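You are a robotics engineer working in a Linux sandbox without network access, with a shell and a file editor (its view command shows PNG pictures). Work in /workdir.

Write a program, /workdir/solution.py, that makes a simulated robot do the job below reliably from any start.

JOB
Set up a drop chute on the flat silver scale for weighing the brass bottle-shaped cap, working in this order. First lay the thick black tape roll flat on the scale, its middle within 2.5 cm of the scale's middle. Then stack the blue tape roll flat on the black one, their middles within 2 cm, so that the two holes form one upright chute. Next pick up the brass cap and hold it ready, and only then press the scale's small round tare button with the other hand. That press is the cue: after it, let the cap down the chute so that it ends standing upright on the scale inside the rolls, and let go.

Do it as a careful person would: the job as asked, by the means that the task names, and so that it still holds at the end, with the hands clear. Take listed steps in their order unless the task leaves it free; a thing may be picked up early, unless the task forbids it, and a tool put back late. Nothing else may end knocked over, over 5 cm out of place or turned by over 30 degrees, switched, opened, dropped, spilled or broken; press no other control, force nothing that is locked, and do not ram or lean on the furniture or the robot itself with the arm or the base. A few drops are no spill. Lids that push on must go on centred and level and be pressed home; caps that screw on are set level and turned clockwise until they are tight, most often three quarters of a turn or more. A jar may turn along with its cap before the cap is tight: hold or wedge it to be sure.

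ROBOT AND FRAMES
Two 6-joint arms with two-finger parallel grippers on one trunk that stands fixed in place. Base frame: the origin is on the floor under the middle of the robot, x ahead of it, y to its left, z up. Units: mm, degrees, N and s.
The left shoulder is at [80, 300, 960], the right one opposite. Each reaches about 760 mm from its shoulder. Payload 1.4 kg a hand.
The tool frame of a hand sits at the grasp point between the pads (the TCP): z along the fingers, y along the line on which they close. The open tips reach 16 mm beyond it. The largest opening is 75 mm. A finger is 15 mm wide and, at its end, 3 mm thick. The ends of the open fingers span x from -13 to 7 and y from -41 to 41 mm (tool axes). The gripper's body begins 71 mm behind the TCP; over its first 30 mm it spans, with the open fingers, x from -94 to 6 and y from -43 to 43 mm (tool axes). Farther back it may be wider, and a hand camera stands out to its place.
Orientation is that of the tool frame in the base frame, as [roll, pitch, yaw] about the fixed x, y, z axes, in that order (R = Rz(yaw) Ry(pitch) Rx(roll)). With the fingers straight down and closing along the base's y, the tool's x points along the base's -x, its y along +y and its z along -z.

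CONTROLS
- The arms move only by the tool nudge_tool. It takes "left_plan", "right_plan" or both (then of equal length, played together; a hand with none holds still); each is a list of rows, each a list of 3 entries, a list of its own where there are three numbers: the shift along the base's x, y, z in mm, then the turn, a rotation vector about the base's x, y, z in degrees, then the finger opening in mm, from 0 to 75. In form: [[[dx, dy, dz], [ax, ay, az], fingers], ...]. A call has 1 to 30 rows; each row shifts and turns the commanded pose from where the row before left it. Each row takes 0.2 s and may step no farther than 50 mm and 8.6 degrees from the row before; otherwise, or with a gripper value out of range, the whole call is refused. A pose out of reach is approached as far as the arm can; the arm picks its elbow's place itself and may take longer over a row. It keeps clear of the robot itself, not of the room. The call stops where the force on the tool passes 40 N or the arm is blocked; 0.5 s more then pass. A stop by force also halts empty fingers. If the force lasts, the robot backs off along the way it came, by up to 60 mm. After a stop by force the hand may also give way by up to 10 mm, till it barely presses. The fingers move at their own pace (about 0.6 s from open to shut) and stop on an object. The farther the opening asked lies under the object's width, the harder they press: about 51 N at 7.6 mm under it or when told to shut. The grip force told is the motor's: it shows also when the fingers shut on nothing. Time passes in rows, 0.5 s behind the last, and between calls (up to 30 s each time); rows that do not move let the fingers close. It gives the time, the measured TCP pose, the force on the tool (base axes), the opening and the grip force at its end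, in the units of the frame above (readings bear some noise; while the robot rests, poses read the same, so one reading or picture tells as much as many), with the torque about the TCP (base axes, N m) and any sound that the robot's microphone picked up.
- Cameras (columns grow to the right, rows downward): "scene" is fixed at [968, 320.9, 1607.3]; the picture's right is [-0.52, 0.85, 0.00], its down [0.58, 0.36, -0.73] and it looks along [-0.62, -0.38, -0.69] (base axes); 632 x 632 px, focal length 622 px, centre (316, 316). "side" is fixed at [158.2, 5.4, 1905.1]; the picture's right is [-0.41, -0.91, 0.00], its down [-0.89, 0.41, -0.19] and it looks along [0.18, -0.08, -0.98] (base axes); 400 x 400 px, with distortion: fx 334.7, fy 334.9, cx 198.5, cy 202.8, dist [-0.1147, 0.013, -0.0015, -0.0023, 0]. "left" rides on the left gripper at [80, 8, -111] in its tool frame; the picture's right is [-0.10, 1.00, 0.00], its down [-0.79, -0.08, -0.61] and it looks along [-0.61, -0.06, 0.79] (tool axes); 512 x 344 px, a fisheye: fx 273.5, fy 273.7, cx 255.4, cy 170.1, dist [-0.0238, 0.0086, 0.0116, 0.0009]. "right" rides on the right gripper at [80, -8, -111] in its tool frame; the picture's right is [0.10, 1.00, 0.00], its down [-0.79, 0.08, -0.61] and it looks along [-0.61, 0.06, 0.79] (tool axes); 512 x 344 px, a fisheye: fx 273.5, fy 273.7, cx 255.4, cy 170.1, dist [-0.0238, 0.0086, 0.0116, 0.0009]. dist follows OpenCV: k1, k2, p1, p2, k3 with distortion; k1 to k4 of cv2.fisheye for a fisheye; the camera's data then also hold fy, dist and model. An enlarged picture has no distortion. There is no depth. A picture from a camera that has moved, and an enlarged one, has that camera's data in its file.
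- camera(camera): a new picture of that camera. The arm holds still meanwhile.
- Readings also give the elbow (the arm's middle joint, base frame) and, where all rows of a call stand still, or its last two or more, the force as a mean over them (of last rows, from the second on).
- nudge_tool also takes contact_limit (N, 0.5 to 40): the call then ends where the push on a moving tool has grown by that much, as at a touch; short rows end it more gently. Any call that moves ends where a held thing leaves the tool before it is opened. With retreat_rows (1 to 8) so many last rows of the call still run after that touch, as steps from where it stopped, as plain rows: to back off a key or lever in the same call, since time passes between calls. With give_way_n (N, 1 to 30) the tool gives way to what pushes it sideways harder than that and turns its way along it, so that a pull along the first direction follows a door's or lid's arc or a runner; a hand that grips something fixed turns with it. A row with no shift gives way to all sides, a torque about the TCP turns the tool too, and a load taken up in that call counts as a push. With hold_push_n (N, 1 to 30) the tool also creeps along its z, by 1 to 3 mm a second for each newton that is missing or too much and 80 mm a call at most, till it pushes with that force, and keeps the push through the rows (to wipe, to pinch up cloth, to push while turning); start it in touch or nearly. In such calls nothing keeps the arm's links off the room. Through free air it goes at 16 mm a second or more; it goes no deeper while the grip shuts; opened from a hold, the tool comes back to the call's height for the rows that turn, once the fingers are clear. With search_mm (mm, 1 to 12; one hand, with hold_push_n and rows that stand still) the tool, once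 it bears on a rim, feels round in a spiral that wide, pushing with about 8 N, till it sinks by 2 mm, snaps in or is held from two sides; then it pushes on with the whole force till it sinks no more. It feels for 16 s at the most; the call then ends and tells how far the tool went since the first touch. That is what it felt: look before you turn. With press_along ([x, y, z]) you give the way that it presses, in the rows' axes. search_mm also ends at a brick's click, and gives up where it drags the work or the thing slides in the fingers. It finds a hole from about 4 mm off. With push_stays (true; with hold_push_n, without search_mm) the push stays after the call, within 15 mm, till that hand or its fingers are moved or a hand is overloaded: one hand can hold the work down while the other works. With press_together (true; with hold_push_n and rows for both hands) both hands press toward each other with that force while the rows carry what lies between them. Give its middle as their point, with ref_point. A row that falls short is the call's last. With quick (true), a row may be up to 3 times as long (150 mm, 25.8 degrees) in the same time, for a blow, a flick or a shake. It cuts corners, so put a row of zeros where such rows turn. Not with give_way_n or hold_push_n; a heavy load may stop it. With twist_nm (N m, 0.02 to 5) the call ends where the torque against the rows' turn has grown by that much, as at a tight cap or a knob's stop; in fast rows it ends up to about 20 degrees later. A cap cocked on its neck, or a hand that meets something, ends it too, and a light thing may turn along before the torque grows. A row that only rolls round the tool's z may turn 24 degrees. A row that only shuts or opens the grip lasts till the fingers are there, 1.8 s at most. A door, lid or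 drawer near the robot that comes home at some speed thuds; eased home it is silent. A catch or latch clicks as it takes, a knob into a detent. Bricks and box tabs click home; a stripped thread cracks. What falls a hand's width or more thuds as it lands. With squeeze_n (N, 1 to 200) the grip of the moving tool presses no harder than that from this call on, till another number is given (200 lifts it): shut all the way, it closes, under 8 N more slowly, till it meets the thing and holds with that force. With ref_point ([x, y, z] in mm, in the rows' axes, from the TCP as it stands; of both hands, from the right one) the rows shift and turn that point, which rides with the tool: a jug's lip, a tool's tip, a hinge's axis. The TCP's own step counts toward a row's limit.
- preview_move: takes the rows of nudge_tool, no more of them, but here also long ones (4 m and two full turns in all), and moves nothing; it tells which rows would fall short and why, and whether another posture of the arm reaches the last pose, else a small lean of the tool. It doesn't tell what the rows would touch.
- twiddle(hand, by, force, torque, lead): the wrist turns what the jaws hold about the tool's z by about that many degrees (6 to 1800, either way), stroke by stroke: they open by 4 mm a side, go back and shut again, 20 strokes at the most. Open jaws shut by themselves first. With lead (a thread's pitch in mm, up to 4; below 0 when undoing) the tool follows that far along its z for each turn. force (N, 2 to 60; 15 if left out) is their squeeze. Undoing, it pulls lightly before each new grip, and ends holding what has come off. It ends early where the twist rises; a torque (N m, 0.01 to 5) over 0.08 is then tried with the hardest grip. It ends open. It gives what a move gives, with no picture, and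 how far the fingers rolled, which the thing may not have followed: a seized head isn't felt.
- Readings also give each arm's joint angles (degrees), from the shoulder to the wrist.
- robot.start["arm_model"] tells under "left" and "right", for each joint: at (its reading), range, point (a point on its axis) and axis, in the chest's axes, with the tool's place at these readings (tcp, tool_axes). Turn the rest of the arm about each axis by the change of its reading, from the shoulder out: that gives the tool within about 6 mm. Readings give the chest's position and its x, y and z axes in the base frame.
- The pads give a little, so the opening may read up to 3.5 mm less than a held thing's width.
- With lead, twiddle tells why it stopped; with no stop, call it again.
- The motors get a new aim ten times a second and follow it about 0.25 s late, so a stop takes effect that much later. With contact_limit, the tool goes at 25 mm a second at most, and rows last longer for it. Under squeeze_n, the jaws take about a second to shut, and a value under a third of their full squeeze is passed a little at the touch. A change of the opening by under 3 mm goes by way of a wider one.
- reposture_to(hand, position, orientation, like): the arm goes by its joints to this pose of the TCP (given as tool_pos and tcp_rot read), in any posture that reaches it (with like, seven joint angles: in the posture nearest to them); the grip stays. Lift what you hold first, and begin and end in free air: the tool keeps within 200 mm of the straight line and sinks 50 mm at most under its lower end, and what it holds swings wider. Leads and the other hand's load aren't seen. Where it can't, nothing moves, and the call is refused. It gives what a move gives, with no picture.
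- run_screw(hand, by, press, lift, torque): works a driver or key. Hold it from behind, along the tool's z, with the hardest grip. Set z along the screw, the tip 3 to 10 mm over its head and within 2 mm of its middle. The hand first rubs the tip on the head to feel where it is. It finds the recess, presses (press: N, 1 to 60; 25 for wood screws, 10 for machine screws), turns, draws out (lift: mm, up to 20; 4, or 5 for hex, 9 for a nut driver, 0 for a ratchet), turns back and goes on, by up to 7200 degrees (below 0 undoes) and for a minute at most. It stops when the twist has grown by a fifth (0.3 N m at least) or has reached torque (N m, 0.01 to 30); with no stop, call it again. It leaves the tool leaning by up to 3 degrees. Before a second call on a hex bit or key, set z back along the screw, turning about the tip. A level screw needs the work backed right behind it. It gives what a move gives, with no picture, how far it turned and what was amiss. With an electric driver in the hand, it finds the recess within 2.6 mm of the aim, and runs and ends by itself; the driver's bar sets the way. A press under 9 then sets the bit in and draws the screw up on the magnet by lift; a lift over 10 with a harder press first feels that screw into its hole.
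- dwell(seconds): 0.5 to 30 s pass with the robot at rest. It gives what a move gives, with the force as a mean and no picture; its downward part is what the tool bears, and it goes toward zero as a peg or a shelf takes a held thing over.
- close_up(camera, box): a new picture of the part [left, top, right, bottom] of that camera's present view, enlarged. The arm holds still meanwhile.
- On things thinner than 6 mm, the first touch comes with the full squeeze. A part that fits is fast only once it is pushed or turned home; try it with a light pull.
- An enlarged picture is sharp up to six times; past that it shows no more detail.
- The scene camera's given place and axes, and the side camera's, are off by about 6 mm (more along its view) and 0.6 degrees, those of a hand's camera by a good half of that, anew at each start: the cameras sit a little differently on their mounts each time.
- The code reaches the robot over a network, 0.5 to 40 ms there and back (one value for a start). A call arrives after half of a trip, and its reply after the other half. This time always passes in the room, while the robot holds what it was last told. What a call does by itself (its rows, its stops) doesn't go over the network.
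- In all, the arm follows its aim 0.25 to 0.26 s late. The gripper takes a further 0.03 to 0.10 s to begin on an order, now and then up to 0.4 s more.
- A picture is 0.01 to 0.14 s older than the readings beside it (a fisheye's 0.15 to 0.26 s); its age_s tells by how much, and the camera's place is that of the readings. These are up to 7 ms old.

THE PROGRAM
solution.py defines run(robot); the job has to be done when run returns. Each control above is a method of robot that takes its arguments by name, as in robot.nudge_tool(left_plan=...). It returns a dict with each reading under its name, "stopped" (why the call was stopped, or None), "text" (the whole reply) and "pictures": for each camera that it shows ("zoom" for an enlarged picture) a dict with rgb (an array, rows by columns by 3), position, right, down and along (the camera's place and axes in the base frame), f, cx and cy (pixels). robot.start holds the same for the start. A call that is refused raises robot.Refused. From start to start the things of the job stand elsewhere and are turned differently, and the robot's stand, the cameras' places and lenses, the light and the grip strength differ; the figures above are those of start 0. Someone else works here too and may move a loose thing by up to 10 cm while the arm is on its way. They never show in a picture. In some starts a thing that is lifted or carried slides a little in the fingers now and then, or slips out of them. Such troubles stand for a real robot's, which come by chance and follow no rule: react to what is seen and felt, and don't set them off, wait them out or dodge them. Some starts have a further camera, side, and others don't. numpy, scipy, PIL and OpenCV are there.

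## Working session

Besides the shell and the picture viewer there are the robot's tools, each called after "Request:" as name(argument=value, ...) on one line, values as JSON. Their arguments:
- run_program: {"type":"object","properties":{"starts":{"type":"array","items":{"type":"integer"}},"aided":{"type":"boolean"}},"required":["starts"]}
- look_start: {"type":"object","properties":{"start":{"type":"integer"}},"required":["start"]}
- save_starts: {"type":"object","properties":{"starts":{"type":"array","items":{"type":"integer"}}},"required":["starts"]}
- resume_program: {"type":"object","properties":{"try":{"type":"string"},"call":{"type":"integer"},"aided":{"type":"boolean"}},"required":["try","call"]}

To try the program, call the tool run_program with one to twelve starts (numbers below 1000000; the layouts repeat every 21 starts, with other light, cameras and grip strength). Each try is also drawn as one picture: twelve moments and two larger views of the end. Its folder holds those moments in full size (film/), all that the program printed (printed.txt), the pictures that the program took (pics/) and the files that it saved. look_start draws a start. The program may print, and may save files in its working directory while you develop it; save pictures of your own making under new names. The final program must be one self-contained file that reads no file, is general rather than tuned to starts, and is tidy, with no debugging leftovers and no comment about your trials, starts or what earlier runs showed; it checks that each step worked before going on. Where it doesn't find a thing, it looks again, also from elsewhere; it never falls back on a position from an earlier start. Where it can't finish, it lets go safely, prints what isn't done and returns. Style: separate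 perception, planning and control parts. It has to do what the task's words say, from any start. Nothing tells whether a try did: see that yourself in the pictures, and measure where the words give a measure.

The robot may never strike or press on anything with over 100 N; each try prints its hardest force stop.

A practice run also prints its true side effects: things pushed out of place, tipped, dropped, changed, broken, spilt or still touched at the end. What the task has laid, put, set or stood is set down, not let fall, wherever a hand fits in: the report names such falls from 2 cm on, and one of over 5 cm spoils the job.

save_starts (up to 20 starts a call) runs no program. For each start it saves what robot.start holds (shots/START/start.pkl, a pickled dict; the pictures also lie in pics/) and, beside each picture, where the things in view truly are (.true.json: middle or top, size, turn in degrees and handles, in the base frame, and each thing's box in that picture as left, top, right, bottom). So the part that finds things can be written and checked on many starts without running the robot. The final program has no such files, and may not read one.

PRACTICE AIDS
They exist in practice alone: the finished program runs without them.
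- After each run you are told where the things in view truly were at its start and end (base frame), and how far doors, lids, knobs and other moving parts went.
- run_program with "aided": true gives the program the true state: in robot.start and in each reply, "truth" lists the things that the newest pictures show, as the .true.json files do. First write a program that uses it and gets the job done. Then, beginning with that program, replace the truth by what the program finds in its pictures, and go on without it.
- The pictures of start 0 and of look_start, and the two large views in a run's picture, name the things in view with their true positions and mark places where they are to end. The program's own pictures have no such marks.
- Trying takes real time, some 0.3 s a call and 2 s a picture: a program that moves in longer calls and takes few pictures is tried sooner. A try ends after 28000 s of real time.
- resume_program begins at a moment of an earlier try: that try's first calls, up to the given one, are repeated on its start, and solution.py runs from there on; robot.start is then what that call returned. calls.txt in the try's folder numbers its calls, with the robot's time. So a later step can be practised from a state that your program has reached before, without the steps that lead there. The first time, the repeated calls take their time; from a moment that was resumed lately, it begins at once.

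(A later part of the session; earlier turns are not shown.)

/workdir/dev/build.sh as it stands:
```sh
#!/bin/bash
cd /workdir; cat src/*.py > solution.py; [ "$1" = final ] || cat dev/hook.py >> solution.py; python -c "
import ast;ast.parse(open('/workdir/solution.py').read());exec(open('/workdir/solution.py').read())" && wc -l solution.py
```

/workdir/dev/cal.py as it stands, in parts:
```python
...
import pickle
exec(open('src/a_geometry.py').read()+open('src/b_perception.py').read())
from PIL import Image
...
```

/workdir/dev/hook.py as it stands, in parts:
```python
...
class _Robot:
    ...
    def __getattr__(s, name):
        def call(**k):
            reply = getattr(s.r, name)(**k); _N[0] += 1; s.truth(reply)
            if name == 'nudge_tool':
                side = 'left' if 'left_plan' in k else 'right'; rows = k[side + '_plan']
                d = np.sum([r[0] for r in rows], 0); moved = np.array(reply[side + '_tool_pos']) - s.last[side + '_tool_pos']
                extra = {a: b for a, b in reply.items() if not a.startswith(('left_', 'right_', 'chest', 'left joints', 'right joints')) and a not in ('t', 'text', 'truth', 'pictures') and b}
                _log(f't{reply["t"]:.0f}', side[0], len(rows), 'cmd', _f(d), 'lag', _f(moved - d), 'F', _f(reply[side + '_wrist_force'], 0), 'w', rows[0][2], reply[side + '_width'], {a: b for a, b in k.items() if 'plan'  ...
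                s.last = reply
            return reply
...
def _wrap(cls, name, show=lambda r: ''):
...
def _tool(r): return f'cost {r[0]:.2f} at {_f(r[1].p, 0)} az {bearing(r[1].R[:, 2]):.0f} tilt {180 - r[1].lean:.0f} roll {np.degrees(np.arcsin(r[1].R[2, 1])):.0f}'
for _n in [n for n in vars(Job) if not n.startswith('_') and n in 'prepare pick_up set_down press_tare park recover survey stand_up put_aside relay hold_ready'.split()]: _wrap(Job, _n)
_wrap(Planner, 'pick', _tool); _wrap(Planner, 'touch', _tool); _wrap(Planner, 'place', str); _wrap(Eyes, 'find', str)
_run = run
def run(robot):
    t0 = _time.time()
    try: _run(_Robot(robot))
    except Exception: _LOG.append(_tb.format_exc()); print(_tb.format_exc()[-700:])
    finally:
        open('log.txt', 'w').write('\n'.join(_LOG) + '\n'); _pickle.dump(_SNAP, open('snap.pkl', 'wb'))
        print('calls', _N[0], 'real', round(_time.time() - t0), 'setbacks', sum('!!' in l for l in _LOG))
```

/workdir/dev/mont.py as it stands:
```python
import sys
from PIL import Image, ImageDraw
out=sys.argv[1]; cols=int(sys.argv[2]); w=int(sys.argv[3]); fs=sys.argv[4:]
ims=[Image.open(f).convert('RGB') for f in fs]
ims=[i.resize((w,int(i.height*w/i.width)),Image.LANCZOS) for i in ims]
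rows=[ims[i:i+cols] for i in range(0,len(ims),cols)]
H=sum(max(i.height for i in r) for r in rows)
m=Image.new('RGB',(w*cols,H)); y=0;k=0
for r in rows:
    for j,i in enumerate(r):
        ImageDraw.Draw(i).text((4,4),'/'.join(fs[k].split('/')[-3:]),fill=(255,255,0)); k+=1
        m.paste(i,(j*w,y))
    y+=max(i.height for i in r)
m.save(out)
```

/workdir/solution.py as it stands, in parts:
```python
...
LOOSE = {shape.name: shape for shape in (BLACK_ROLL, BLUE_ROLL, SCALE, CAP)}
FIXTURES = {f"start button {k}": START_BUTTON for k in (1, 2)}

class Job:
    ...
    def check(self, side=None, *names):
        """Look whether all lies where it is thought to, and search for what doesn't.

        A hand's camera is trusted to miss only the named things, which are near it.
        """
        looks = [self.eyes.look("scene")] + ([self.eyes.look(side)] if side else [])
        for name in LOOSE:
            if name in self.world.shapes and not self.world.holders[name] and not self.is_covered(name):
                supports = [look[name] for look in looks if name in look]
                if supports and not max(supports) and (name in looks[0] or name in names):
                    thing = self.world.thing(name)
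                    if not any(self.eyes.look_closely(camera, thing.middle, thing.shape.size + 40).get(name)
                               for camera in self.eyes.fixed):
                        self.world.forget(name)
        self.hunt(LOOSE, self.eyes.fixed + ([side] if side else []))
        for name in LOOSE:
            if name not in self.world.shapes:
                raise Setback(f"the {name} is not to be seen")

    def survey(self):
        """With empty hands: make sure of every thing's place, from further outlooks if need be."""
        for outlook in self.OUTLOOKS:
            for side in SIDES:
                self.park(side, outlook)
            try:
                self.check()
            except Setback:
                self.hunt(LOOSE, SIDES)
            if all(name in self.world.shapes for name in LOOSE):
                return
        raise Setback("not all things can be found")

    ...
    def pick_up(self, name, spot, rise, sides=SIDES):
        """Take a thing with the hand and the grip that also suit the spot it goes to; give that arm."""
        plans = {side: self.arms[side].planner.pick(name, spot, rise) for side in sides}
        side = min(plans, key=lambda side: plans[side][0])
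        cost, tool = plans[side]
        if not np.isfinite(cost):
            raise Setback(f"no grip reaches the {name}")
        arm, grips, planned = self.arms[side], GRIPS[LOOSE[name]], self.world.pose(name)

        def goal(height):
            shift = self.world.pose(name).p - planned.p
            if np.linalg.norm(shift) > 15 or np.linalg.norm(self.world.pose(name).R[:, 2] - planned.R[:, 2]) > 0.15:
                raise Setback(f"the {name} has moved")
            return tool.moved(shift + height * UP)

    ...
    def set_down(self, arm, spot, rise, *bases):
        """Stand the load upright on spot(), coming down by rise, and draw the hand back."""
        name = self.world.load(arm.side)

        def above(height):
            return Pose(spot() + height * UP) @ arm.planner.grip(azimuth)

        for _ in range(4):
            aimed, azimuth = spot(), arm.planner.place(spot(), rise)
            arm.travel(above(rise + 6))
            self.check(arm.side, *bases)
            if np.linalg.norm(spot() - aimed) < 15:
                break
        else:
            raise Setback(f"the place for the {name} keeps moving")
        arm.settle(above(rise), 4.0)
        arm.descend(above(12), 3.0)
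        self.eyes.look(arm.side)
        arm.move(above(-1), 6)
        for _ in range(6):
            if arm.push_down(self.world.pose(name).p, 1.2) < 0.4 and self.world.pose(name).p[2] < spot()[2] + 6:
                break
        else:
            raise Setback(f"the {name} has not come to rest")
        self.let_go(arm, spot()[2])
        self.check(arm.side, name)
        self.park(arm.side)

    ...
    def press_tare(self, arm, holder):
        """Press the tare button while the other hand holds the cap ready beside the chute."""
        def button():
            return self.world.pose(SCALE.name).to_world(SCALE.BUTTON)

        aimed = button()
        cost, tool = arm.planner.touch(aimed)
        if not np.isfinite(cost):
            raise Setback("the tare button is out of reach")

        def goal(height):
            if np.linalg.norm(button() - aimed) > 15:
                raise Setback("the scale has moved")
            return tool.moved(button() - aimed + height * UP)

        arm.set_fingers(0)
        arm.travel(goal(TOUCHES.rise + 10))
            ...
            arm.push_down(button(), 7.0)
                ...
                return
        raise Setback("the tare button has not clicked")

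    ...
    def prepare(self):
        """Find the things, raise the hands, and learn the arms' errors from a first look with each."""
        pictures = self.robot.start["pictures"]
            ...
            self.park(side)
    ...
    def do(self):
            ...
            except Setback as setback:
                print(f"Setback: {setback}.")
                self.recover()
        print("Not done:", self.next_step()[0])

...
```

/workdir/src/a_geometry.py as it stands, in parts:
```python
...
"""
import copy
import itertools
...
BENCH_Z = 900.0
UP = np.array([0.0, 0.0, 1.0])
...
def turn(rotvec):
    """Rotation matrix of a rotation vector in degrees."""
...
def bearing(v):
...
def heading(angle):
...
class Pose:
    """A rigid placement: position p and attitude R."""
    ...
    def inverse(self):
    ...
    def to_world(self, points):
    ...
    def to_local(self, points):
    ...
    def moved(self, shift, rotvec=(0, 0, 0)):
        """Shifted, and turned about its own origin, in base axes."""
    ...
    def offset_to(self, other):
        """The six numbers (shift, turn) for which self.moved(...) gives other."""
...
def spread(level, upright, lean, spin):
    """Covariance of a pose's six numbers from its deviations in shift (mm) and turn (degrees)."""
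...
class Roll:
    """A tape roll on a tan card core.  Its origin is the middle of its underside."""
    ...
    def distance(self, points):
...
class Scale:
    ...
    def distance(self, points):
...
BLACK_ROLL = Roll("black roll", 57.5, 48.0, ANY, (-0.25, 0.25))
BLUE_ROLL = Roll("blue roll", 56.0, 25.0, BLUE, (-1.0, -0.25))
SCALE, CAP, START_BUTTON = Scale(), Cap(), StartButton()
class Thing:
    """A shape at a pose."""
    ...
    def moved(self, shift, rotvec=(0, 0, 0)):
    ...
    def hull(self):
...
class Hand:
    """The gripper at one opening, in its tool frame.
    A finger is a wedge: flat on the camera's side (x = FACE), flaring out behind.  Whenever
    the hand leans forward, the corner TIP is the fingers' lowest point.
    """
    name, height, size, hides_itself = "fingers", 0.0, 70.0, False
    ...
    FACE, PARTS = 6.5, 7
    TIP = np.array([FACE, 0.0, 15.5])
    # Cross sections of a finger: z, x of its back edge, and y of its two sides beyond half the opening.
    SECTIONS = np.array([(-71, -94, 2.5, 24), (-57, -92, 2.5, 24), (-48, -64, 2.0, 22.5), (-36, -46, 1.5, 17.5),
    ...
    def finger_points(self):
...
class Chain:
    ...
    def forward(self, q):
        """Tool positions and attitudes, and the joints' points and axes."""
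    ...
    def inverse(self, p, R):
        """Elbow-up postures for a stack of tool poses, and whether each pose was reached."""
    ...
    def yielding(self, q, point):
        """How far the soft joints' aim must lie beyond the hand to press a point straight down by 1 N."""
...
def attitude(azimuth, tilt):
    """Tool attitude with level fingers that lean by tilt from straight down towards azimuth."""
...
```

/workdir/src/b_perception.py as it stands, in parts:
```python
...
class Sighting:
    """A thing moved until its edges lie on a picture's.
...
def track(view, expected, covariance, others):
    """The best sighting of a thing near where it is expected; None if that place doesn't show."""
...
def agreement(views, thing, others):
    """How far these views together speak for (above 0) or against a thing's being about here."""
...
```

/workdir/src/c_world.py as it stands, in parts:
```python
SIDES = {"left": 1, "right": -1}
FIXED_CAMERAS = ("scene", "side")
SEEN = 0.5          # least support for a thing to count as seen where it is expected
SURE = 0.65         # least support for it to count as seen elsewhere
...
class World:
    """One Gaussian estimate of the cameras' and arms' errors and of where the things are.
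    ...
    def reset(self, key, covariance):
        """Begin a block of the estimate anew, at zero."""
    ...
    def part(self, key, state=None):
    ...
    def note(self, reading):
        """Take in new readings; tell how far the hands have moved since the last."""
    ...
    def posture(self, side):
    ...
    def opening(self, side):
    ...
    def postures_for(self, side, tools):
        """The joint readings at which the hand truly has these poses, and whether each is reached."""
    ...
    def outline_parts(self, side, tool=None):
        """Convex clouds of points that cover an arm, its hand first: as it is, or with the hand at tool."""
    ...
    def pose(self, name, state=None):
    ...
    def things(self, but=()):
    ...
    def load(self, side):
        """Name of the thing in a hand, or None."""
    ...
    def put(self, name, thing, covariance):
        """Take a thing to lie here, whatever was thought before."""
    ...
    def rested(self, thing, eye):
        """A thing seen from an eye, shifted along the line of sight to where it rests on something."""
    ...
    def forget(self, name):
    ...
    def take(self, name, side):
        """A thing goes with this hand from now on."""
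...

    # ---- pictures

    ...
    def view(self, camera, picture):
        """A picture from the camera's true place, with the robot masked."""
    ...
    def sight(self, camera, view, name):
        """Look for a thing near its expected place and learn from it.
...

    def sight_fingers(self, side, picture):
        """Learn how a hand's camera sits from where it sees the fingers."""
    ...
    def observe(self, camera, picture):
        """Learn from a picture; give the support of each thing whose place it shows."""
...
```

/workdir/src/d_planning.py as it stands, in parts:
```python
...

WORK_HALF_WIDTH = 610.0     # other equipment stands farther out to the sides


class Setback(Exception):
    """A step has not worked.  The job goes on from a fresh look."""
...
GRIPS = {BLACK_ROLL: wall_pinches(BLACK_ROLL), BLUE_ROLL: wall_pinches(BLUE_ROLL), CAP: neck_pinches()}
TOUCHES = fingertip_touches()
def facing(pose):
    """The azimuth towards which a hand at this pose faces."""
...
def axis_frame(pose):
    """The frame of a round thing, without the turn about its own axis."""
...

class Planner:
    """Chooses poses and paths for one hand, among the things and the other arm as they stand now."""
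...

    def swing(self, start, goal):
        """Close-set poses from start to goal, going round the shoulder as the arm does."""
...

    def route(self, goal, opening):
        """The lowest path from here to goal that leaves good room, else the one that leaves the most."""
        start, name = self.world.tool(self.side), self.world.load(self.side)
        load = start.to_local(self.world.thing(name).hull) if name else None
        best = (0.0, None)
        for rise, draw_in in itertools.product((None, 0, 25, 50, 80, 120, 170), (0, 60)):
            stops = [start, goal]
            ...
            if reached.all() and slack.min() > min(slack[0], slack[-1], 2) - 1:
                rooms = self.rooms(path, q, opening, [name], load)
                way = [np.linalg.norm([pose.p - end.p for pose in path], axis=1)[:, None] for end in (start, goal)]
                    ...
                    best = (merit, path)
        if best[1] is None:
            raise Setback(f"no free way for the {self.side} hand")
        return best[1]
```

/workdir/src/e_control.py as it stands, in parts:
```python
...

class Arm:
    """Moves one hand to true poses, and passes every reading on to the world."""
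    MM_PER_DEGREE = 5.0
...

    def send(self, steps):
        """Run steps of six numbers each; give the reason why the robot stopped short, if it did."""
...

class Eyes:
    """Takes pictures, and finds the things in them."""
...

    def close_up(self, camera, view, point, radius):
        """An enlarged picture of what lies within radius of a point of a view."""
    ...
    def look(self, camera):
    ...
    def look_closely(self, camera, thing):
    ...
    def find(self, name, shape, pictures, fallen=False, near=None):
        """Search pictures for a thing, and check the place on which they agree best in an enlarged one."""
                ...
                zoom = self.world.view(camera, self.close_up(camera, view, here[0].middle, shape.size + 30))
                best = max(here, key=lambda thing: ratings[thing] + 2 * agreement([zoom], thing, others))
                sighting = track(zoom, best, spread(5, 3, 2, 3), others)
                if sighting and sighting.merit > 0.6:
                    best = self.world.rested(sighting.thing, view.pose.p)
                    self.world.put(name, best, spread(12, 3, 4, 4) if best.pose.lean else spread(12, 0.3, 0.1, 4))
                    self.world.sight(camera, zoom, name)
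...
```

```bash
cd /workdir && cat > dev/edit.py <<'E'
def sub(path, pairs):
    s=open(path).read()
    for a,b in pairs:
        assert s.count(a)==1,(path,a,s.count(a))
        s=s.replace(a,b)
    open(path,'w').write(s)
E
python - <<'E'
exec(open('dev/edit.py').read())
sub('src/e_control.py',[
('''                best = max(here, key=lambda thing: ratings[thing] + 2 * agreement([zoom], thing, others))
                sighting = track(zoom, best, spread(5, 3, 2, 3), others)
                if sighting and sighting.merit > 0.6:
                    best = self.world.rested(sighting.thing, view.pose.p)
''','''                totals = {thing: ratings[thing] + 2 * agreement([zoom], thing, others) for thing in here}
                best = max(here, key=totals.get)
                if totals[best] > 0.5:
'''),
])
E
python dev/det.py 2 7 12 15 21 24 36; python dev/mont.py dev/v.png 4 450 shots/24/pics/000_scene.png shots/24/pics/000_side.png shots/15/pics/000_scene.png shots/15/pics/000_side.png
```

```text
 2 S b1:13(4s) b2:13(4s) blue:12(2s) black:14(2s) cap:13(1s) scale:11(8s) zooms 6
 7 S b1:5(3s) b2:3(3s) blue:4(1s) black:2(1s) cap:2(1s) scale:3(8s) zooms 6
12 S b1:517!!!(4s) b2:9(4s) blue:8(2s) black:8(2s) cap:8(1s) scale:7(10s) zooms 6
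15 S b1:10(3s) b2:5(3s) blue:6(2s) black:4(1s) cap:4(1s) scale:4(7s) zooms 6
21 S b1:17(3s) b2:16(4s) blue:13(2s) black:15(2s) cap:MISSED(3s) scale:14(8s) zooms 13
24 S b1:21(4s) b2:519!!!(4s) blue:18(2s) black:12(2s) cap:MISSED(2s) scale:15(9s) zooms 7
36 S b1:18(3s) b2:19(3s) blue:19(1s) black:18(1s) cap:17(1s) scale:19(7s) zooms 6
```

View /workdir/dev/v.png

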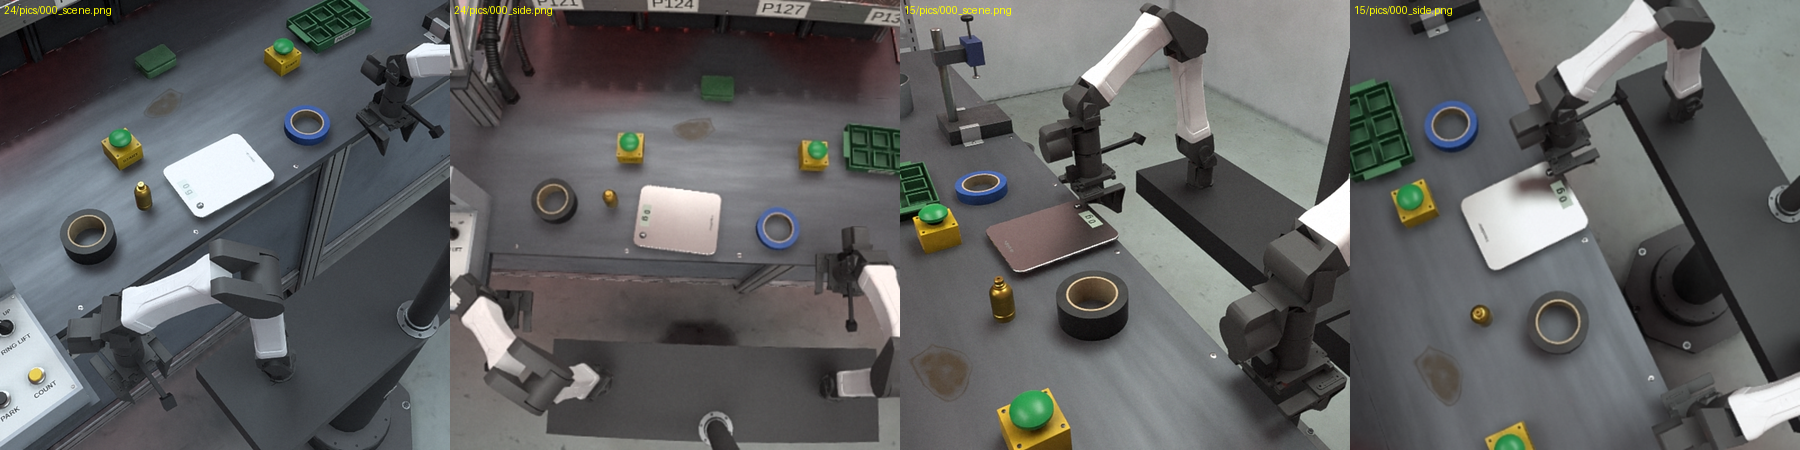

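```bash
cd /workdir && python - <<'E'
exec(open('dev/edit.py').read())
sub('src/c_world.py',[
('''SIDES = {"left": 1, "right": -1}
''','''SIDES = {"left": 1, "right": -1}
OTHER = {"left": "right", "right": "left"}
'''),
('''    def sight_fingers(self''','''    def sight_swung(self, side, picture):
        """Look for a hand's load at all angles to which it may have swung between the pads."""
        name, view = self.load(side), self.view(side, picture)
        thing, tool, others = self.thing(name), self.tool(side), self.things(but=[name])
        pinch = Pose(tool.to_world(Hand.PINCH))
        swings = [pinch.moved(0, angle * tool.R[:, 1]) @ pinch.inverse() for angle in range(-96, 97, 8)]
        sightings = [Sighting(view, Thing(thing.shape, swing @ thing.pose), spread(4, 4, 4, 4), others)
                     for swing in swings]
        best = max(sightings, key=lambda sighting: sighting.merit)
        if best.merit < SEEN:
            return False
        self.origins[name] = tool.inverse() @ best.thing.pose
        self.reset(name, spread(3, 3, 4, 4))
        return bool(self.sight(side, view, name))

    def sight_fingers(self'''),
])
sub('src/a_geometry.py',[
('''    TIP = np.array([FACE, 0.0, 15.5])
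''','''    TIP, PINCH = np.array([FACE, 0.0, 15.5]), np.array([0.0, 0.0, 11.0])
'''),
('''    the hand leans forward, the corner TIP is the fingers' lowest point.
''','''    the hand leans forward, the corner TIP is the fingers' lowest point.  PINCH is the middle
    of the pads' ends.
'''),
])

s=open('src/d_planning.py').read()
s=s.replace('''WORK_HALF_WIDTH = 610.0     # other equipment stands farther out to the sides


''','')
i=s.index('class Planner:'); j=s.index('    def swing(self')
s=s[:i]+'''def free_spots(world, name, homes):
    """Places of the bench with good room for a thing, on the lines between places where things have stood."""
    shape, others = world.shapes[name], world.things(but=[name])
    spots = {tuple(np.round(a + share * (b - a)))
             for a, b in itertools.combinations(homes, 2) for share in (0, 0.2, 0.4, 0.6, 0.8, 1)}
    return [spot for spot in np.array(sorted(spots))
            if all(other.distance(shape.hull + spot).min() > 20 for other in others)]


class Planner:
    """Chooses poses and paths for one hand, among the things and the other arm.

    The other hand is where it is now, or at other_at.  A jitter above 0 varies the choices.
    """
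    BESIDE_BUTTONS = 370.0      # the bench is free this far to the sides of its start buttons

    def __init__(self, world, side, other_at=None):
        self.world, self.side, self.chain, self.other_at = world, side, world.chains[side], other_at
        self.jitter, self.dice = 0.0, np.random.default_rng(0)

    def other_arm(self):
        parts = self.world.outline_parts(OTHER[self.side], self.other_at)
        links = [np.linspace(part[:8], part[8:], 8).reshape(-1, 3) for part in parts[Hand.PARTS + 2:]]
        return cKDTree(np.vstack(parts[:Hand.PARTS + 2] + links))

    def free_span(self):
        """The least and greatest y between which no other equipment stands."""
        ys = [thing.pose.p[1] + sign * (self.BESIDE_BUTTONS if thing.shape is START_BUTTON else 110)
              for thing in self.world.things() for sign in (1, -1)]
        return min(ys + [-430]), max(ys + [430])

    def rooms(self, tools, q, opening, but=(), load=None):
        """Free room (mm) at each pose, between each part of the hand and each obstacle.

        Near the fingertips, whose place is known best, less room counts as enough.
        """
        p, R = np.array([tool.p for tool in tools]), np.array([tool.R for tool in tools])
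        fingers = Hand(opening).finger_points()
        clouds = [(fingers, np.interp(fingers[:, 2], [-50, -10], [0, 8])),
                  (np.vstack([Hand.BODY, Hand.WRIST, Hand.CAMERA]), 0.0)]
        if load is not None:
            clouds.append((load, 0.0))
        things, (right, left), rooms, coarse = self.world.things(but), self.free_span(), [], []
        for cloud, allowance in clouds:
            points = cloud @ R.transpose(0, 2, 1) + p[:, None]
            rooms += [(thing.distance(points) + allowance).min(1) for thing in things]
            rooms.append((points[..., 2] - BENCH_Z + allowance).min(1))
            rooms.append(np.minimum(left - points[..., 1], points[..., 1] - right).min(1))
            coarse.append(points[:, ::5])
        joints = self.chain.forward(q)[2]
        forearm = np.linspace(joints[:, 2], joints[:, 4], 6, axis=1)
        other = self.other_arm()
        rooms.append(other.query(np.concatenate(coarse, 1), distance_upper_bound=150)[0].min(1) - 40)
        rooms.append(other.query(forearm, distance_upper_bound=200)[0].min(1) - 70)
        return np.transpose(rooms)

    def costs(self, tools, opening, rise, but=()):
        """How tight each pose and the one rise above it are, for the joints and for room."""
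        costs = self.jitter * self.dice.random(len(tools))
        for lift in (0.0, rise):
            alive = np.flatnonzero(np.isfinite(costs))
            if len(alive):
                q, reached = self.world.postures_for(self.side, [tools[k].moved(lift * UP) for k in alive])
                slack = np.where(reached, self.chain.slack(q), -1)
                costs[alive] += np.where(slack > 2, np.exp(-slack / 4) + 0.02 * ((q[:, 4] - 90) / 45) ** 2, np.inf)
        alive = np.flatnonzero(np.isfinite(costs))
        for lift in (0.0, rise / 3) if len(alive) else ():
            lifted = [tools[k].moved(lift * UP) for k in alive]
            rooms = self.rooms(lifted, self.world.postures_for(self.side, lifted)[0], opening, but)
            costs[alive] += np.where(rooms.min(1) > 4, np.exp(-np.maximum(rooms, 0) / 6).sum(1), np.inf)
        return costs

    def options(self, frame, poses, opening, rise, but=()):
        """For each of these poses in a frame: the cost and the tool pose at its best azimuth."""
        azimuths = bearing(frame.p - self.chain.shoulder) + np.arange(-70, 71, 7)
        tools = [frame @ Pose([0, 0, 0], turn(azimuth * UP)) @ pose for pose in poses for azimuth in azimuths]
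        costs = self.costs(tools, opening, rise, but).reshape(len(poses), -1)
        return costs.min(1), [tools[k * len(azimuths) + best] for k, best in enumerate(costs.argmin(1))]

    def pick(self, name, pose, spot, rise):
        """The cost and tool pose of the best grip on a thing at a pose that also serves to set it on a spot."""
        grips = GRIPS[self.world.shapes[name]]
        costs, tools = self.options(axis_frame(pose), grips.poses, grips.opening, grips.rise, [name])
        costs += self.options(Pose(spot), grips.poses, grips.opening, rise, [name])[0]
        costs += [0.05 * ((180 - grip.lean - 35) / 30) ** 2 for grip in grips.poses]
        return costs.min(), tools[costs.argmin()]

    def pick_lying_cap(self):
        """The cost and tool pose of the best pinch across the neck of the cap as it lies."""
        cap, grips = self.world.pose(CAP.name), GRIPS[CAP]
        attitudes = [attitude(bearing(sign * cap.R[:, 2]), tilt) for sign in (1, -1) for tilt in range(-10, 46, 5)]
        tools = [Pose(cap.to_world(73 * UP) - R @ Hand.PINCH, R) for R in attitudes]
        costs = self.costs(tools, grips.opening, 80, [CAP.name]) + [0.3 * R[:, 2] @ cap.R[:, 2] + 0.3 for R in attitudes]
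        return costs.min(), tools[costs.argmin()]

    def grip(self, azimuth=0.0, lean=0.0):
        """The hand's pose, facing azimuth, when its load stands on the origin and leans forward by lean."""
        name = self.world.load(self.side)
        grip = self.world.pose(name).inverse() @ self.world.tool(self.side)
        stand = Pose(self.world.shapes[name].radius * abs(np.sin(np.radians(lean))) * UP,
                     turn(azimuth * UP) @ turn([0, lean, 0]) @ turn(-facing(grip) * UP))
        return stand @ grip

    def place(self, spot, rise):
        """The cost of the best way to stand the load on a spot, with the azimuth and lean for its grip."""
        name, leans = self.world.load(self.side), np.array([0, 6, -6, 12, -12])
        costs, tools = self.options(Pose(spot), [self.grip(0, lean) for lean in leans],
                                    GRIPS[self.world.shapes[name]].opening, rise, [name])
        costs += np.abs(leans) / 6
        return costs.min(), facing(tools[costs.argmin()]), leans[costs.argmin()]

    def waits(self, point):
        """Poses at which the hand holds its load low beside a point and well clear, the handiest first."""
        name = self.world.load(self.side)
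        here, grip = self.world.thing(name), self.grip()
        spots = [point + 40 * UP + reach * heading(angle)
                 for reach in (120, 160, 200, 260, 330) for angle in range(0, 360, 20)]
        spots.sort(key=lambda spot: np.linalg.norm(spot - here.pose.p) + 2 * np.linalg.norm(spot - point))
        tools = [Pose(spot, turn(bearing(spot - self.chain.shoulder) * UP)) @ grip for spot in spots]
        q, reached = self.world.postures_for(self.side, tools)
        rooms = self.rooms(tools, q, self.world.opening(self.side), [name], grip.to_local(here.shape.hull))
        good = reached & (self.chain.slack(q) > 4) & (rooms.min(1) > 25) & (rooms[:, -2:].min(1) > 45)
        front = min(thing.pose.p[0] for thing in self.world.things())
        return [tool for tool, spot, fits in zip(tools, spots, good) if fits and spot[0] > front - 10]

    def touch(self, point, but=()):
        """The cost and tool pose of the best way to put the fingertips on a point."""
        costs, tools = self.options(Pose(point), TOUCHES.poses, TOUCHES.opening, TOUCHES.rise, but)
        costs += [0.05 * ((180 - pose.lean - 35) / 30) ** 2 + 0.15 * abs(pose.R[2, 1]) for pose in TOUCHES.poses]
        return costs.min(), tools[costs.argmin()]

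'''+s[j:]
s=s.replace('''    def route(self, goal, opening):
        """The lowest path from here to goal that leaves good room, else the one that leaves the most."""
        start, name = self.world.tool(self.side), self.world.load(self.side)
''','''    def route(self, goal):
        """The lowest path from here to goal that leaves good room, else the roomiest; None if all are tight."""
        start, name = self.world.tool(self.side), self.world.load(self.side)
''').replace('rooms = self.rooms(path, q, opening, [name], load)','rooms = self.rooms(path, q, self.world.opening(self.side), [name], load)').replace('''        if best[1] is None:
            raise Setback(f"no free way for the {self.side} hand")
''','').replace('best = (0.0, None)\n        for rise','best = (6.0, None)\n        for rise')
open('src/d_planning.py','w').write(s)

s=open('src/e_control.py').read()
i=s.index('    def send(self'); j=s.index('class Eyes')
s=s[:i]+'''    def send(self, steps, **limits):
        """Run steps of six numbers each; a stop or a lost load is a setback."""
        rows = [[step[:3], step[3:], self.opening] for step in np.array(steps).tolist()]
        for first in range(0, len(rows), 30):
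            reply = self.robot.nudge_tool(**{f"{self.side}_plan": rows[first:first + 30]}, **limits)
            self.world.note(reply)
            self.sounds += str(reply.get("heard") or "")
            for side in SIDES:
                name = self.world.load(side)
                if name and self.world.opening(side) < GRIPS[self.world.shapes[name]].widths[0] - 4:
                    self.world.forget(name)
                    raise Setback(f"the {name} has slipped out of the fingers")
            if reply["stopped"]:
                raise Setback(f"the {self.side} hand was {reply['stopped']}")

    def follow(self, path, stride):
        """Go along a path of true poses, easing into and out of it, and come to rest."""
        q = self.world.postures_for(self.side, path)[0]
        poses = [Pose(*pose) for pose in zip(*self.planner.chain.forward(q)[:2])]
        legs = np.array([a.offset_to(b) for a, b in zip(poses, poses[1:])])
        turns = np.maximum(np.linalg.norm(legs[:, 3:], axis=1), np.abs(np.diff(q, axis=0)).max(1))
        ends = np.cumsum(np.maximum(np.linalg.norm(legs[:, :3], axis=1), self.MM_PER_DEGREE * turns) + 1e-6)
        for count in itertools.count(1):
            paces = np.minimum(np.minimum(np.arange(1, count + 1), np.arange(count, 0, -1)), 4) * stride / 4
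            if paces.sum() >= ends[-1]:
                break
        stops = [poses[0]]
        for mark in np.interp(np.cumsum(paces) * ends[-1] / paces.sum(), np.r_[0, ends], np.arange(len(poses))):
            k = min(int(mark), len(legs) - 1)
            stops.append(poses[k].moved(*((mark - k) * legs[k]).reshape(2, 3)))
        self.send([a.offset_to(b) for a, b in zip(stops, stops[1:])] + [STILL] * 3)

    def move(self, goal, stride=16.0):
        """Go a short, direct way."""
        self.follow(self.planner.swing(self.tool, goal), stride)

    def descend(self, goal, tolerance):
        """Come down to a pose by halves, and never back up: a reversal makes the soft joints jump."""
        for _ in range(9):
            miss = self.tool.offset_to(goal)
            height = -miss[2]
            if max(np.linalg.norm(miss[:2]), height, np.linalg.norm(miss[3:])) < tolerance:
                return
            self.move(goal.moved(min(height, max(height / 2 - 3, 0)) * UP))

    def travel(self, goal):
        """Go to a pose by a free way."""
        path = self.planner.route(goal)
        if path is None:
            raise Setback(f"there is no free way for the {self.side} hand")
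        self.follow(path, 24 if self.world.load(self.side) else 33)
        self.rise(goal.p[2])

    def rise(self, height):
        """Go straight up, as far as the arm reaches."""
        for _ in range(2):
            path = self.planner.swing(self.tool, Pose([*self.tool.p[:2], height], self.tool.R))
            q, reached = self.world.postures_for(self.side, path)
            slack = self.planner.chain.slack(q)
            count = np.cumprod(reached & (slack > min(slack[0], 2) - 1)).sum()
            if count > 1 and self.tool.p[2] < height - 9:
                self.follow(path[:count], 20)

    def push_down(self, point, newtons):
        """Press a point of the hand or its load straight down; give the share of the way that it went."""
        step = newtons * self.planner.chain.yielding(self.world.posture(self.side), point)
        before = self.tool.p[2]
        count = int(np.linalg.norm(step[:3]) / 8) + 1
        self.send([step / count] * count + [STILL] * 2)
        return (self.tool.p[2] - before) / step[2]

    def set_fingers(self, opening, **limits):
        if opening != self.opening or limits:
            self.opening = float(opening)
            self.send([STILL] * 3, **limits)


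'''+s[j:]
s=s.replace('''class Arm:
''','''STILL = np.zeros(6)


class Arm:
''',1).replace('''    def close_up(self, camera''','''    def pictures(self, *hands):
        return {camera: self.picture(camera) for camera in (*self.fixed, *hands)}

    def close_up(self, camera''',1)
open('src/e_control.py','w').write(s)
E
cat > src/f_job.py <<'E'
# =============================================================================
# The job
# =============================================================================

LOOSE = {shape.name: shape for shape in (BLUE_ROLL, BLACK_ROLL, CAP, SCALE)}
FIXTURES = {f"start button {k}": START_BUTTON for k in (1, 2)}
BLACK, BLUE_ONE, BRASS, PAN = BLACK_ROLL.name, BLUE_ROLL.name, CAP.name, SCALE.name


class Job:
    """Looks how things stand, does the first step that is still open, and so on until none is left."""
    MOST_SETBACKS = 14
    OVER_CHUTE = BLACK_ROLL.height + BLUE_ROLL.height + 16
    # Where a hand looks from, and waits: x, y (mirrored for the right hand), z, azimuth and tilt.
    OUTLOOKS = [(290, 360, 1085, -12, 30), (330, 170, 1090, -25, 25), (330, 340, 1100, 20, 35),
                (470, 250, 1100, -15, 42), (230, 330, 1080, -40, 12)]

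    def __init__(self, robot):
        self.robot, self.world = robot, World(robot.start)
        self.eyes = Eyes(robot, self.world)
        self.arms = {side: Arm(robot, self.world, side) for side in SIDES}
        self.homes, self.weighed = [], False

    # ---- knowing how things stand

    def hunt(self, shapes, pictures, fallen=False):
        """Search pictures all over for those of the things whose place is not known."""
        for name, shape in shapes.items():
            if name not in self.world.shapes:
                self.eyes.find(name, shape, pictures, fallen)

    def find_again(self, name, pictures):
        """Search for a thing around where it was last seen."""
        self.world.forget(name)
        return self.eyes.find(name, LOOSE[name], pictures, True, self.world.last_seen[name])

    def check(self, side, *needed):
        """Look whether all lies where it is thought to, and search for what doesn't.

        The hand's camera is trusted to miss only its load and the needed things, which are near it.
        """
        scene, hand = self.eyes.look("scene"), self.eyes.look(side) if side else {}
        for name in [name for name in LOOSE if name in self.world.shapes and not self.is_covered(name)]:
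            thing, near = self.world.thing(name), hand.get(name) if name in needed else None
            if self.world.holders[name]:
                if hand.get(name) == 0 and self.world.holders[name] == side:
                    self.world.sight_swung(side, self.eyes.picture(side))
            elif near == 0 or (scene.get(name) == 0 and not hand.get(name)):
                seen = any(self.eyes.look_closely(camera, thing).get(name) for camera in self.eyes.fixed)
                if (near == 0 or not seen) and not self.find_again(name, self.eyes.pictures(*filter(None, [side]))):
                    if seen or name not in needed:
                        self.world.put(name, thing, spread(3, 0.5, 0.3, 1))
        for name in needed:
            if name not in self.world.shapes:
                raise Setback(f"the {name} is not to be seen")

    def lost(self):
        return [name for name in LOOSE if name not in self.world.shapes]

    def survey(self):
        """With empty hands: make sure of every thing's place, from further outlooks if need be."""
        for outlook in self.OUTLOOKS:
            for side in SIDES:
                self.park(side, outlook)
            with contextlib.suppress(Setback):
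                self.check(None, *LOOSE)
            if self.lost():
                pictures = self.eyes.pictures(*SIDES)
                for name in self.lost():
                    if name in self.world.last_seen:
                        self.find_again(name, pictures)
                self.look_into_chute(pictures)
                self.hunt(LOOSE, pictures)
                self.hunt(LOOSE, pictures, fallen=True)
            if not self.lost():
                break
        for side in SIDES:
            self.park(side)
        self.homes = self.homes or [np.r_[thing.pose.p[:2], BENCH_Z] for thing in self.world.things(FIXTURES)]

    def look_into_chute(self, pictures):
        """Too little shows of a cap in the chute for a search: try it there."""
        if self.lost() == [BRASS] and self.is_covered(BLACK):
            cap = Thing(CAP, Pose(self.chute_floor()))
            self.world.put(BRASS, cap, spread(10, 0.3, 0.1, 0.1))
            looks = [self.eyes.look_closely(camera, cap) for camera in self.eyes.fixed]
            looks += [self.world.observe(side, pictures[side]) for side in SIDES]
            if not any(look.get(BRASS) for look in looks):
                del self.world.shapes[BRASS]

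    def rests_on(self, name, base, tolerance):
        if name not in self.world.shapes or base not in self.world.shapes or self.world.holders[name]:
            return False
        pose, top = self.world.pose(name), self.world.thing(base).top
        return pose.lean < 5 and abs(pose.p[2] - top[2]) < 6 and np.linalg.norm((pose.p - top)[:2]) < tolerance

    def is_covered(self, name):
        return name == BLACK and self.rests_on(BLUE_ONE, name, 45)

    def chute_floor(self):
        middle = (self.world.pose(BLACK).p + self.world.pose(BLUE_ONE).p) / 2
        return np.r_[middle[:2], self.world.thing(PAN).top[2]]

    def button(self):
        return self.world.pose(PAN).to_world(SCALE.BUTTON)

    def cap_is_in(self):
        return (self.rests_on(BRASS, PAN, 60)
                and np.linalg.norm(self.world.pose(BRASS).p - self.chute_floor()) < Roll.HOLE - 12)

    def in_the_way(self, name, base):
        """The name of a thing that lies on a roll or on the place where the roll is to go, or None."""
        roll, spot = self.world.thing(name), self.world.thing(base).top
        for other in {BLACK: (BRASS, BLUE_ONE), BLUE_ONE: (BRASS,)}[name]:
            thing = self.world.thing(other)
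            for middle in [spot] + [roll.middle] * int(thing.middle[2] > roll.middle[2]):
                if np.linalg.norm((thing.hull - middle)[:, :2], axis=1).min() < roll.shape.radius - 2:
                    return other
        return None

    # ---- single actions

    def outlook(self, side, outlook=OUTLOOKS[0]):
        x, y, z, azimuth, tilt = outlook
        return Pose([x, SIDES[side] * y, z], attitude(SIDES[side] * azimuth, tilt))

    def park(self, side, outlook=OUTLOOKS[0]):
        goal = self.outlook(side, outlook)
        if np.linalg.norm(self.arms[side].tool.p - goal.p) > 30:
            self.arms[side].travel(goal)

    def best_pick(self, name, pose, spot, rise, burdens=None):
        """The cost, arm and tool pose of the best grip to bring a thing to a spot; burdens add to a hand's cost."""
        plans = []
        for side, arm in self.arms.items():
            cost, tool = arm.planner.pick(name, pose, spot, rise)
            plans.append((cost + (burdens[side] if burdens else 0), arm, tool))
        return min(plans, key=lambda plan: plan[0])

    def take_hold(self, arm, name, tool, **limits):
        """Bring the open fingers to a grip on a thing, by sight, and shut them."""
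        grips, planned = GRIPS[LOOSE[name]], self.world.pose(name)

        def goal(height):
            shift = self.world.pose(name).p - planned.p
            if np.linalg.norm(shift) > 15 or np.linalg.norm(self.world.pose(name).R[:, 2] - planned.R[:, 2]) > 0.15:
                raise Setback(f"the {name} has moved")
            return tool.moved(shift + height * UP)

        arm.set_fingers(grips.opening)
        arm.travel(goal(grips.rise + 10))
        for _ in range(3):
            self.check(arm.side, name)
            arm.descend(goal(grips.rise - 20), 3.0)
            self.check(arm.side, name)
            arm.descend(goal(0), 2.0)
            self.eyes.look(arm.side)
            arm.descend(goal(0), 2.0)
            if arm.tool.p[2] > goal(-3.5).p[2]:
                break
            arm.rise(goal(grips.rise).p[2])
        else:
            raise Setback(f"the fingers do not come to rest at the {name}")
        arm.set_fingers(0, **limits)
        if not grips.widths[0] < self.world.opening(arm.side) < grips.widths[1]:
            arm.set_fingers(grips.opening, squeeze_n=FULL_SQUEEZE)
            raise Setback(f"the fingers have missed the {name}")
        self.world.take(name, arm.side)

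    def pick_up(self, arm, name, tool):
        self.take_hold(arm, name, tool)
        arm.rise(arm.tool.p[2] + 35)
        self.check(arm.side)

    def set_down(self, arm, spot, rise, *bases):
        """Stand the load on spot(), coming down by rise, and draw the hand back."""
        name = self.world.load(arm.side)

        def above(height):
            return Pose(spot() + height * UP) @ arm.planner.grip(azimuth, lean)

        for _ in range(4):
            cost, azimuth, lean = arm.planner.place(spot(), rise)
            if not np.isfinite(cost):
                raise Setback(f"there is no room to set the {name} down as it is held")
            aimed = above(rise + 6)
            arm.travel(aimed)
            self.check(arm.side, *bases)
            change = aimed.offset_to(above(rise + 6))
            if np.linalg.norm(change[:3]) < 15 and np.linalg.norm(change[3:]) < 6:
                break
        else:
            raise Setback(f"the {name} or its place keeps moving")
        arm.descend(above(rise), 4.0)
        arm.descend(above(12), 3.0)
        self.eyes.look(arm.side)
        arm.descend(above(5), 3.0)
        arm.move(above(-1), 8)
        self.let_go(arm, spot()[2])
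        self.check(arm.side, name)
        self.park(arm.side)

    def let_go(self, arm, level):
        """Feel that the load rests on a level, open the fingers, and lift them clear."""
        name = self.world.load(arm.side)
        for _ in range(8):
            if (arm.push_down(self.world.pose(name).p, 1.2) < 0.4
                    and self.world.thing(name).hull[:, 2].min() < level + 5):
                break
        else:
            raise Setback(f"the {name} has not come to rest")
        place = Pose([*self.world.pose(name).p[:2], level])
        self.world.put(name, Thing(LOOSE[name], place), spread(4, 0.3, 0.1, 0.1))
        arm.set_fingers(GRIPS[LOOSE[name]].opening)
        arm.rise(arm.tool.p[2] + 50)

    def put_aside(self, arm):
        """Set the load down on the handiest free place of the bench."""
        name = self.world.load(arm.side)
        spot = min(free_spots(self.world, name, self.homes), default=None, key=lambda spot: (
            arm.planner.place(spot, 30)[0] + np.linalg.norm(spot - self.world.pose(name).p) / 400))
        if spot is None:
            raise Setback(f"there is no free place for the {name}")
        self.set_down(arm, lambda: spot, 30)

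    def shift(self, name, onward=lambda spot: 0):
        """Move a thing to the free place of the bench that is handiest, counting the onward cost from there."""
        plans = [(*self.best_pick(name, self.world.pose(name), spot, 30), spot)
                 for spot in free_spots(self.world, name, self.homes)]
        plans = [(cost + onward(spot), arm, tool, spot) for cost, arm, tool, spot in plans if np.isfinite(cost)]
        cost, arm, tool, spot = min(plans, key=lambda plan: plan[0], default=(np.inf, None, None, None))
        if not np.isfinite(cost):
            raise Setback(f"no grip reaches the {name}")
        self.pick_up(arm, name, tool)
        self.set_down(arm, lambda: spot, 30)

    def fetch(self, name, spot, rise, burdens=None):
        """Pick a thing up for a spot, if need be by way of another place of the bench; give the arm."""
        def plan(pose):
            return self.best_pick(name, pose, spot, rise, burdens)

        cost, arm, tool = plan(self.world.pose(name))
        if not np.isfinite(cost):
            self.shift(name, lambda via: plan(Pose(via))[0])
            cost, arm, tool = plan(self.world.pose(name))
        if not np.isfinite(cost):
            raise Setback(f"no grip reaches the {name}")
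        self.pick_up(arm, name, tool)
        return arm

    def stand_up(self):
        """Lift the fallen cap by a light pinch on its neck, so that it swings upright, and set it down."""
        plans = [(*arm.planner.pick_lying_cap(), arm) for arm in self.arms.values()]
        cost, tool, arm = min(plans, key=lambda plan: plan[0])
        if not np.isfinite(cost):
            raise Setback("no grip reaches the fallen cap")
        self.take_hold(arm, BRASS, tool, squeeze_n=LIGHT_SQUEEZE)
        arm.rise(arm.tool.p[2] + 80)
        arm.set_fingers(0, squeeze_n=FULL_SQUEEZE)
        self.world.sight_swung(arm.side, self.eyes.picture(arm.side))
        self.put_aside(arm)

    def hold_ready(self, holder, presser):
        """Bring the cap near the chute, out of the way to the button; give the tool pose for the press."""
        apart = self.outlook(holder.side)
        cost, tool = Planner(self.world, presser.side, apart).touch(self.button(), [BRASS])
        if not np.isfinite(cost):
            raise Setback("the tare button is out of reach")
        for ready in Planner(self.world, holder.side, tool).waits(self.chute_floor())[:8] + [apart]:
            if (holder.planner.route(ready)
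                    and Planner(self.world, presser.side, ready).route(tool.moved(TOUCHES.rise * UP))):
                holder.travel(ready)
                return tool
        raise Setback("the hands are in each other's way")

    def press_tare(self, holder, arm):
        """Press the tare button with one arm while the other holds the cap ready."""
        def goal(height):
            if np.linalg.norm(self.button() - aimed) > 15:
                raise Setback("the scale has moved")
            return tool.moved(self.button() - aimed + height * UP)

        arm.set_fingers(0)
        aimed, tool = self.button(), self.hold_ready(holder, arm)
        arm.travel(goal(TOUCHES.rise + 10))
        for _ in range(3):
            self.check(arm.side, PAN)
            arm.sounds = ""
            for height in (18, 4):
                arm.descend(goal(height), 2.0)
                self.eyes.look(arm.side)
            arm.move(goal(-1.5), 8)
            arm.push_down(self.button(), 7.0)
            arm.push_down(self.button(), -7.0)
            arm.rise(goal(TOUCHES.rise).p[2])
            if "click" in arm.sounds:
                self.park(arm.side)
                return
        self.world.forget(PAN)
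        raise Setback("the tare button has not clicked")

    def clear_hands(self):
        """Get both hands empty and up, the empty one first."""
        for arm in sorted(self.arms.values(), key=lambda arm: self.world.load(arm.side) is not None):
            if self.world.load(arm.side):
                arm.rise(arm.tool.p[2] + 20)
                self.check(arm.side)
                self.put_aside(arm)
            else:
                arm.rise(BENCH_Z + 140)
                self.park(arm.side)
                arm.set_fingers(max(arm.opening, 40))

    # ---- the steps of the job

    def prepare(self):
        """Find the things, raise the hands, and learn the arms' errors from a first look with each."""
        pictures = self.robot.start["pictures"]
        self.hunt({**FIXTURES, **LOOSE}, {camera: pictures[camera] for camera in self.eyes.fixed})
        for camera in self.eyes.fixed:
            self.world.observe(camera, pictures[camera])
        for side in SIDES:
            self.world.sight_fingers(side, pictures[side])
        for side, arm in self.arms.items():
            arm.rise(BENCH_Z + 125)
            self.park(side)
            picture = self.eyes.picture(side)
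            self.world.sight_fingers(side, picture)
            self.world.observe(side, picture)
        if not all(name in self.world.shapes for name in FIXTURES):
            self.hunt(FIXTURES, {side: self.eyes.picture(side) for side in SIDES})

    def stack(self, name, base):
        def spot():
            return self.world.thing(base).top

        self.weighed = False
        other = self.in_the_way(name, base)
        if other == BRASS and self.world.pose(BRASS).lean > 45:
            self.stand_up()
        elif other:
            self.shift(other)
        else:
            self.set_down(self.fetch(name, spot(), 30), spot, 30, base)

    def weigh_cap(self):
        self.weighed = False
        if self.world.pose(BRASS).lean > 45:
            self.stand_up()
            return
        presses = {side: self.arms[OTHER[side]].planner.touch(self.button(), [BRASS])[0] for side in SIDES}
        holder = self.fetch(BRASS, self.chute_floor(), self.OVER_CHUTE, presses)
        self.press_tare(holder, self.arms[OTHER[holder.side]])
        self.set_down(holder, self.chute_floor, self.OVER_CHUTE, BLUE_ONE)
        self.weighed = True

    def open_steps(self):
        """What is still to do, in order: in words, and as an action."""
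        steps = [("laying the black roll on the scale", lambda: self.stack(BLACK, PAN)),
                 ("stacking the blue roll on the black one", lambda: self.stack(BLUE_ONE, BLACK)),
                 ("taring the scale and letting the cap down the chute", self.weigh_cap)]
        if not self.rests_on(BLACK, PAN, 18):
            return steps
        if not self.rests_on(BLUE_ONE, BLACK, 13):
            return steps[1:]
        return [] if self.weighed and self.cap_is_in() else steps[2:]

    def work(self):
        """Go through the open steps; each setback is followed by a fresh look and other choices."""
        setbacks = []
        for _ in range(2 * self.MOST_SETBACKS):
            try:
                if setbacks:
                    self.clear_hands()
                self.survey()
                steps = self.open_steps()
                if not steps or self.lost() or len(setbacks) >= self.MOST_SETBACKS:
                    return
                steps[0][1]()
            except (Setback, self.robot.Refused) as setback:
                print(f"Setback: {setback}.")
                setbacks.append(str(setback))
                for arm in self.arms.values():
                    arm.planner.jitter = 0.15 * (setbacks.count(setbacks[-1]) - 1)

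    def do(self):
        with contextlib.suppress(Setback, self.robot.Refused):
            self.prepare()
        self.work()
        for name in self.lost():
            print(f"The {name} cannot be found.")
        undone = [words for words, _ in self.open_steps()]
        print("Not done: " + "; ".join(undone) + "." if undone else
              "Done: the cap stands upright in the chute on the tared scale.")


def run(robot):
    Job(robot).do()
E
sed -i 's/^import copy$/import contextlib\nimport copy/' src/a_geometry.py
sed -i 's/^STILL = np.zeros(6)$/STILL = np.zeros(6)\nLIGHT_SQUEEZE, FULL_SQUEEZE = 6, 200/' src/e_control.py
python - <<'E'
exec(open('/workdir/dev/edit.py').read())
sub('/workdir/dev/hook.py',[
("'prepare pick_up set_down press_tare park recover survey stand_up put_aside relay hold_ready'","'prepare take_hold set_down press_tare clear_hands survey stand_up put_aside shift hold_ready find_again'"),
("_wrap(Planner, 'place', str); _wrap(Eyes, 'find', str)","_wrap(Planner, 'pick_lying_cap', _tool); _wrap(Planner, 'place', _f); _wrap(Eyes, 'find', str); _wrap(World, 'sight_swung', str)"),
("if a not in ('t', 'text', 'truth', 'pictures')","if a not in ('t', 'text', 'truth', 'pictures')") if False else ("and a not in ('t', 'text', 'truth', 'pictures') and b}","and a not in ('t', 'text', 'truth', 'pictures') and not a.startswith('stopped in') and b}"),
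("'setbacks', sum('!!' in l for l in _LOG))","'')"),
])
E
dev/build.sh
```

```text
1850 solution.py
```

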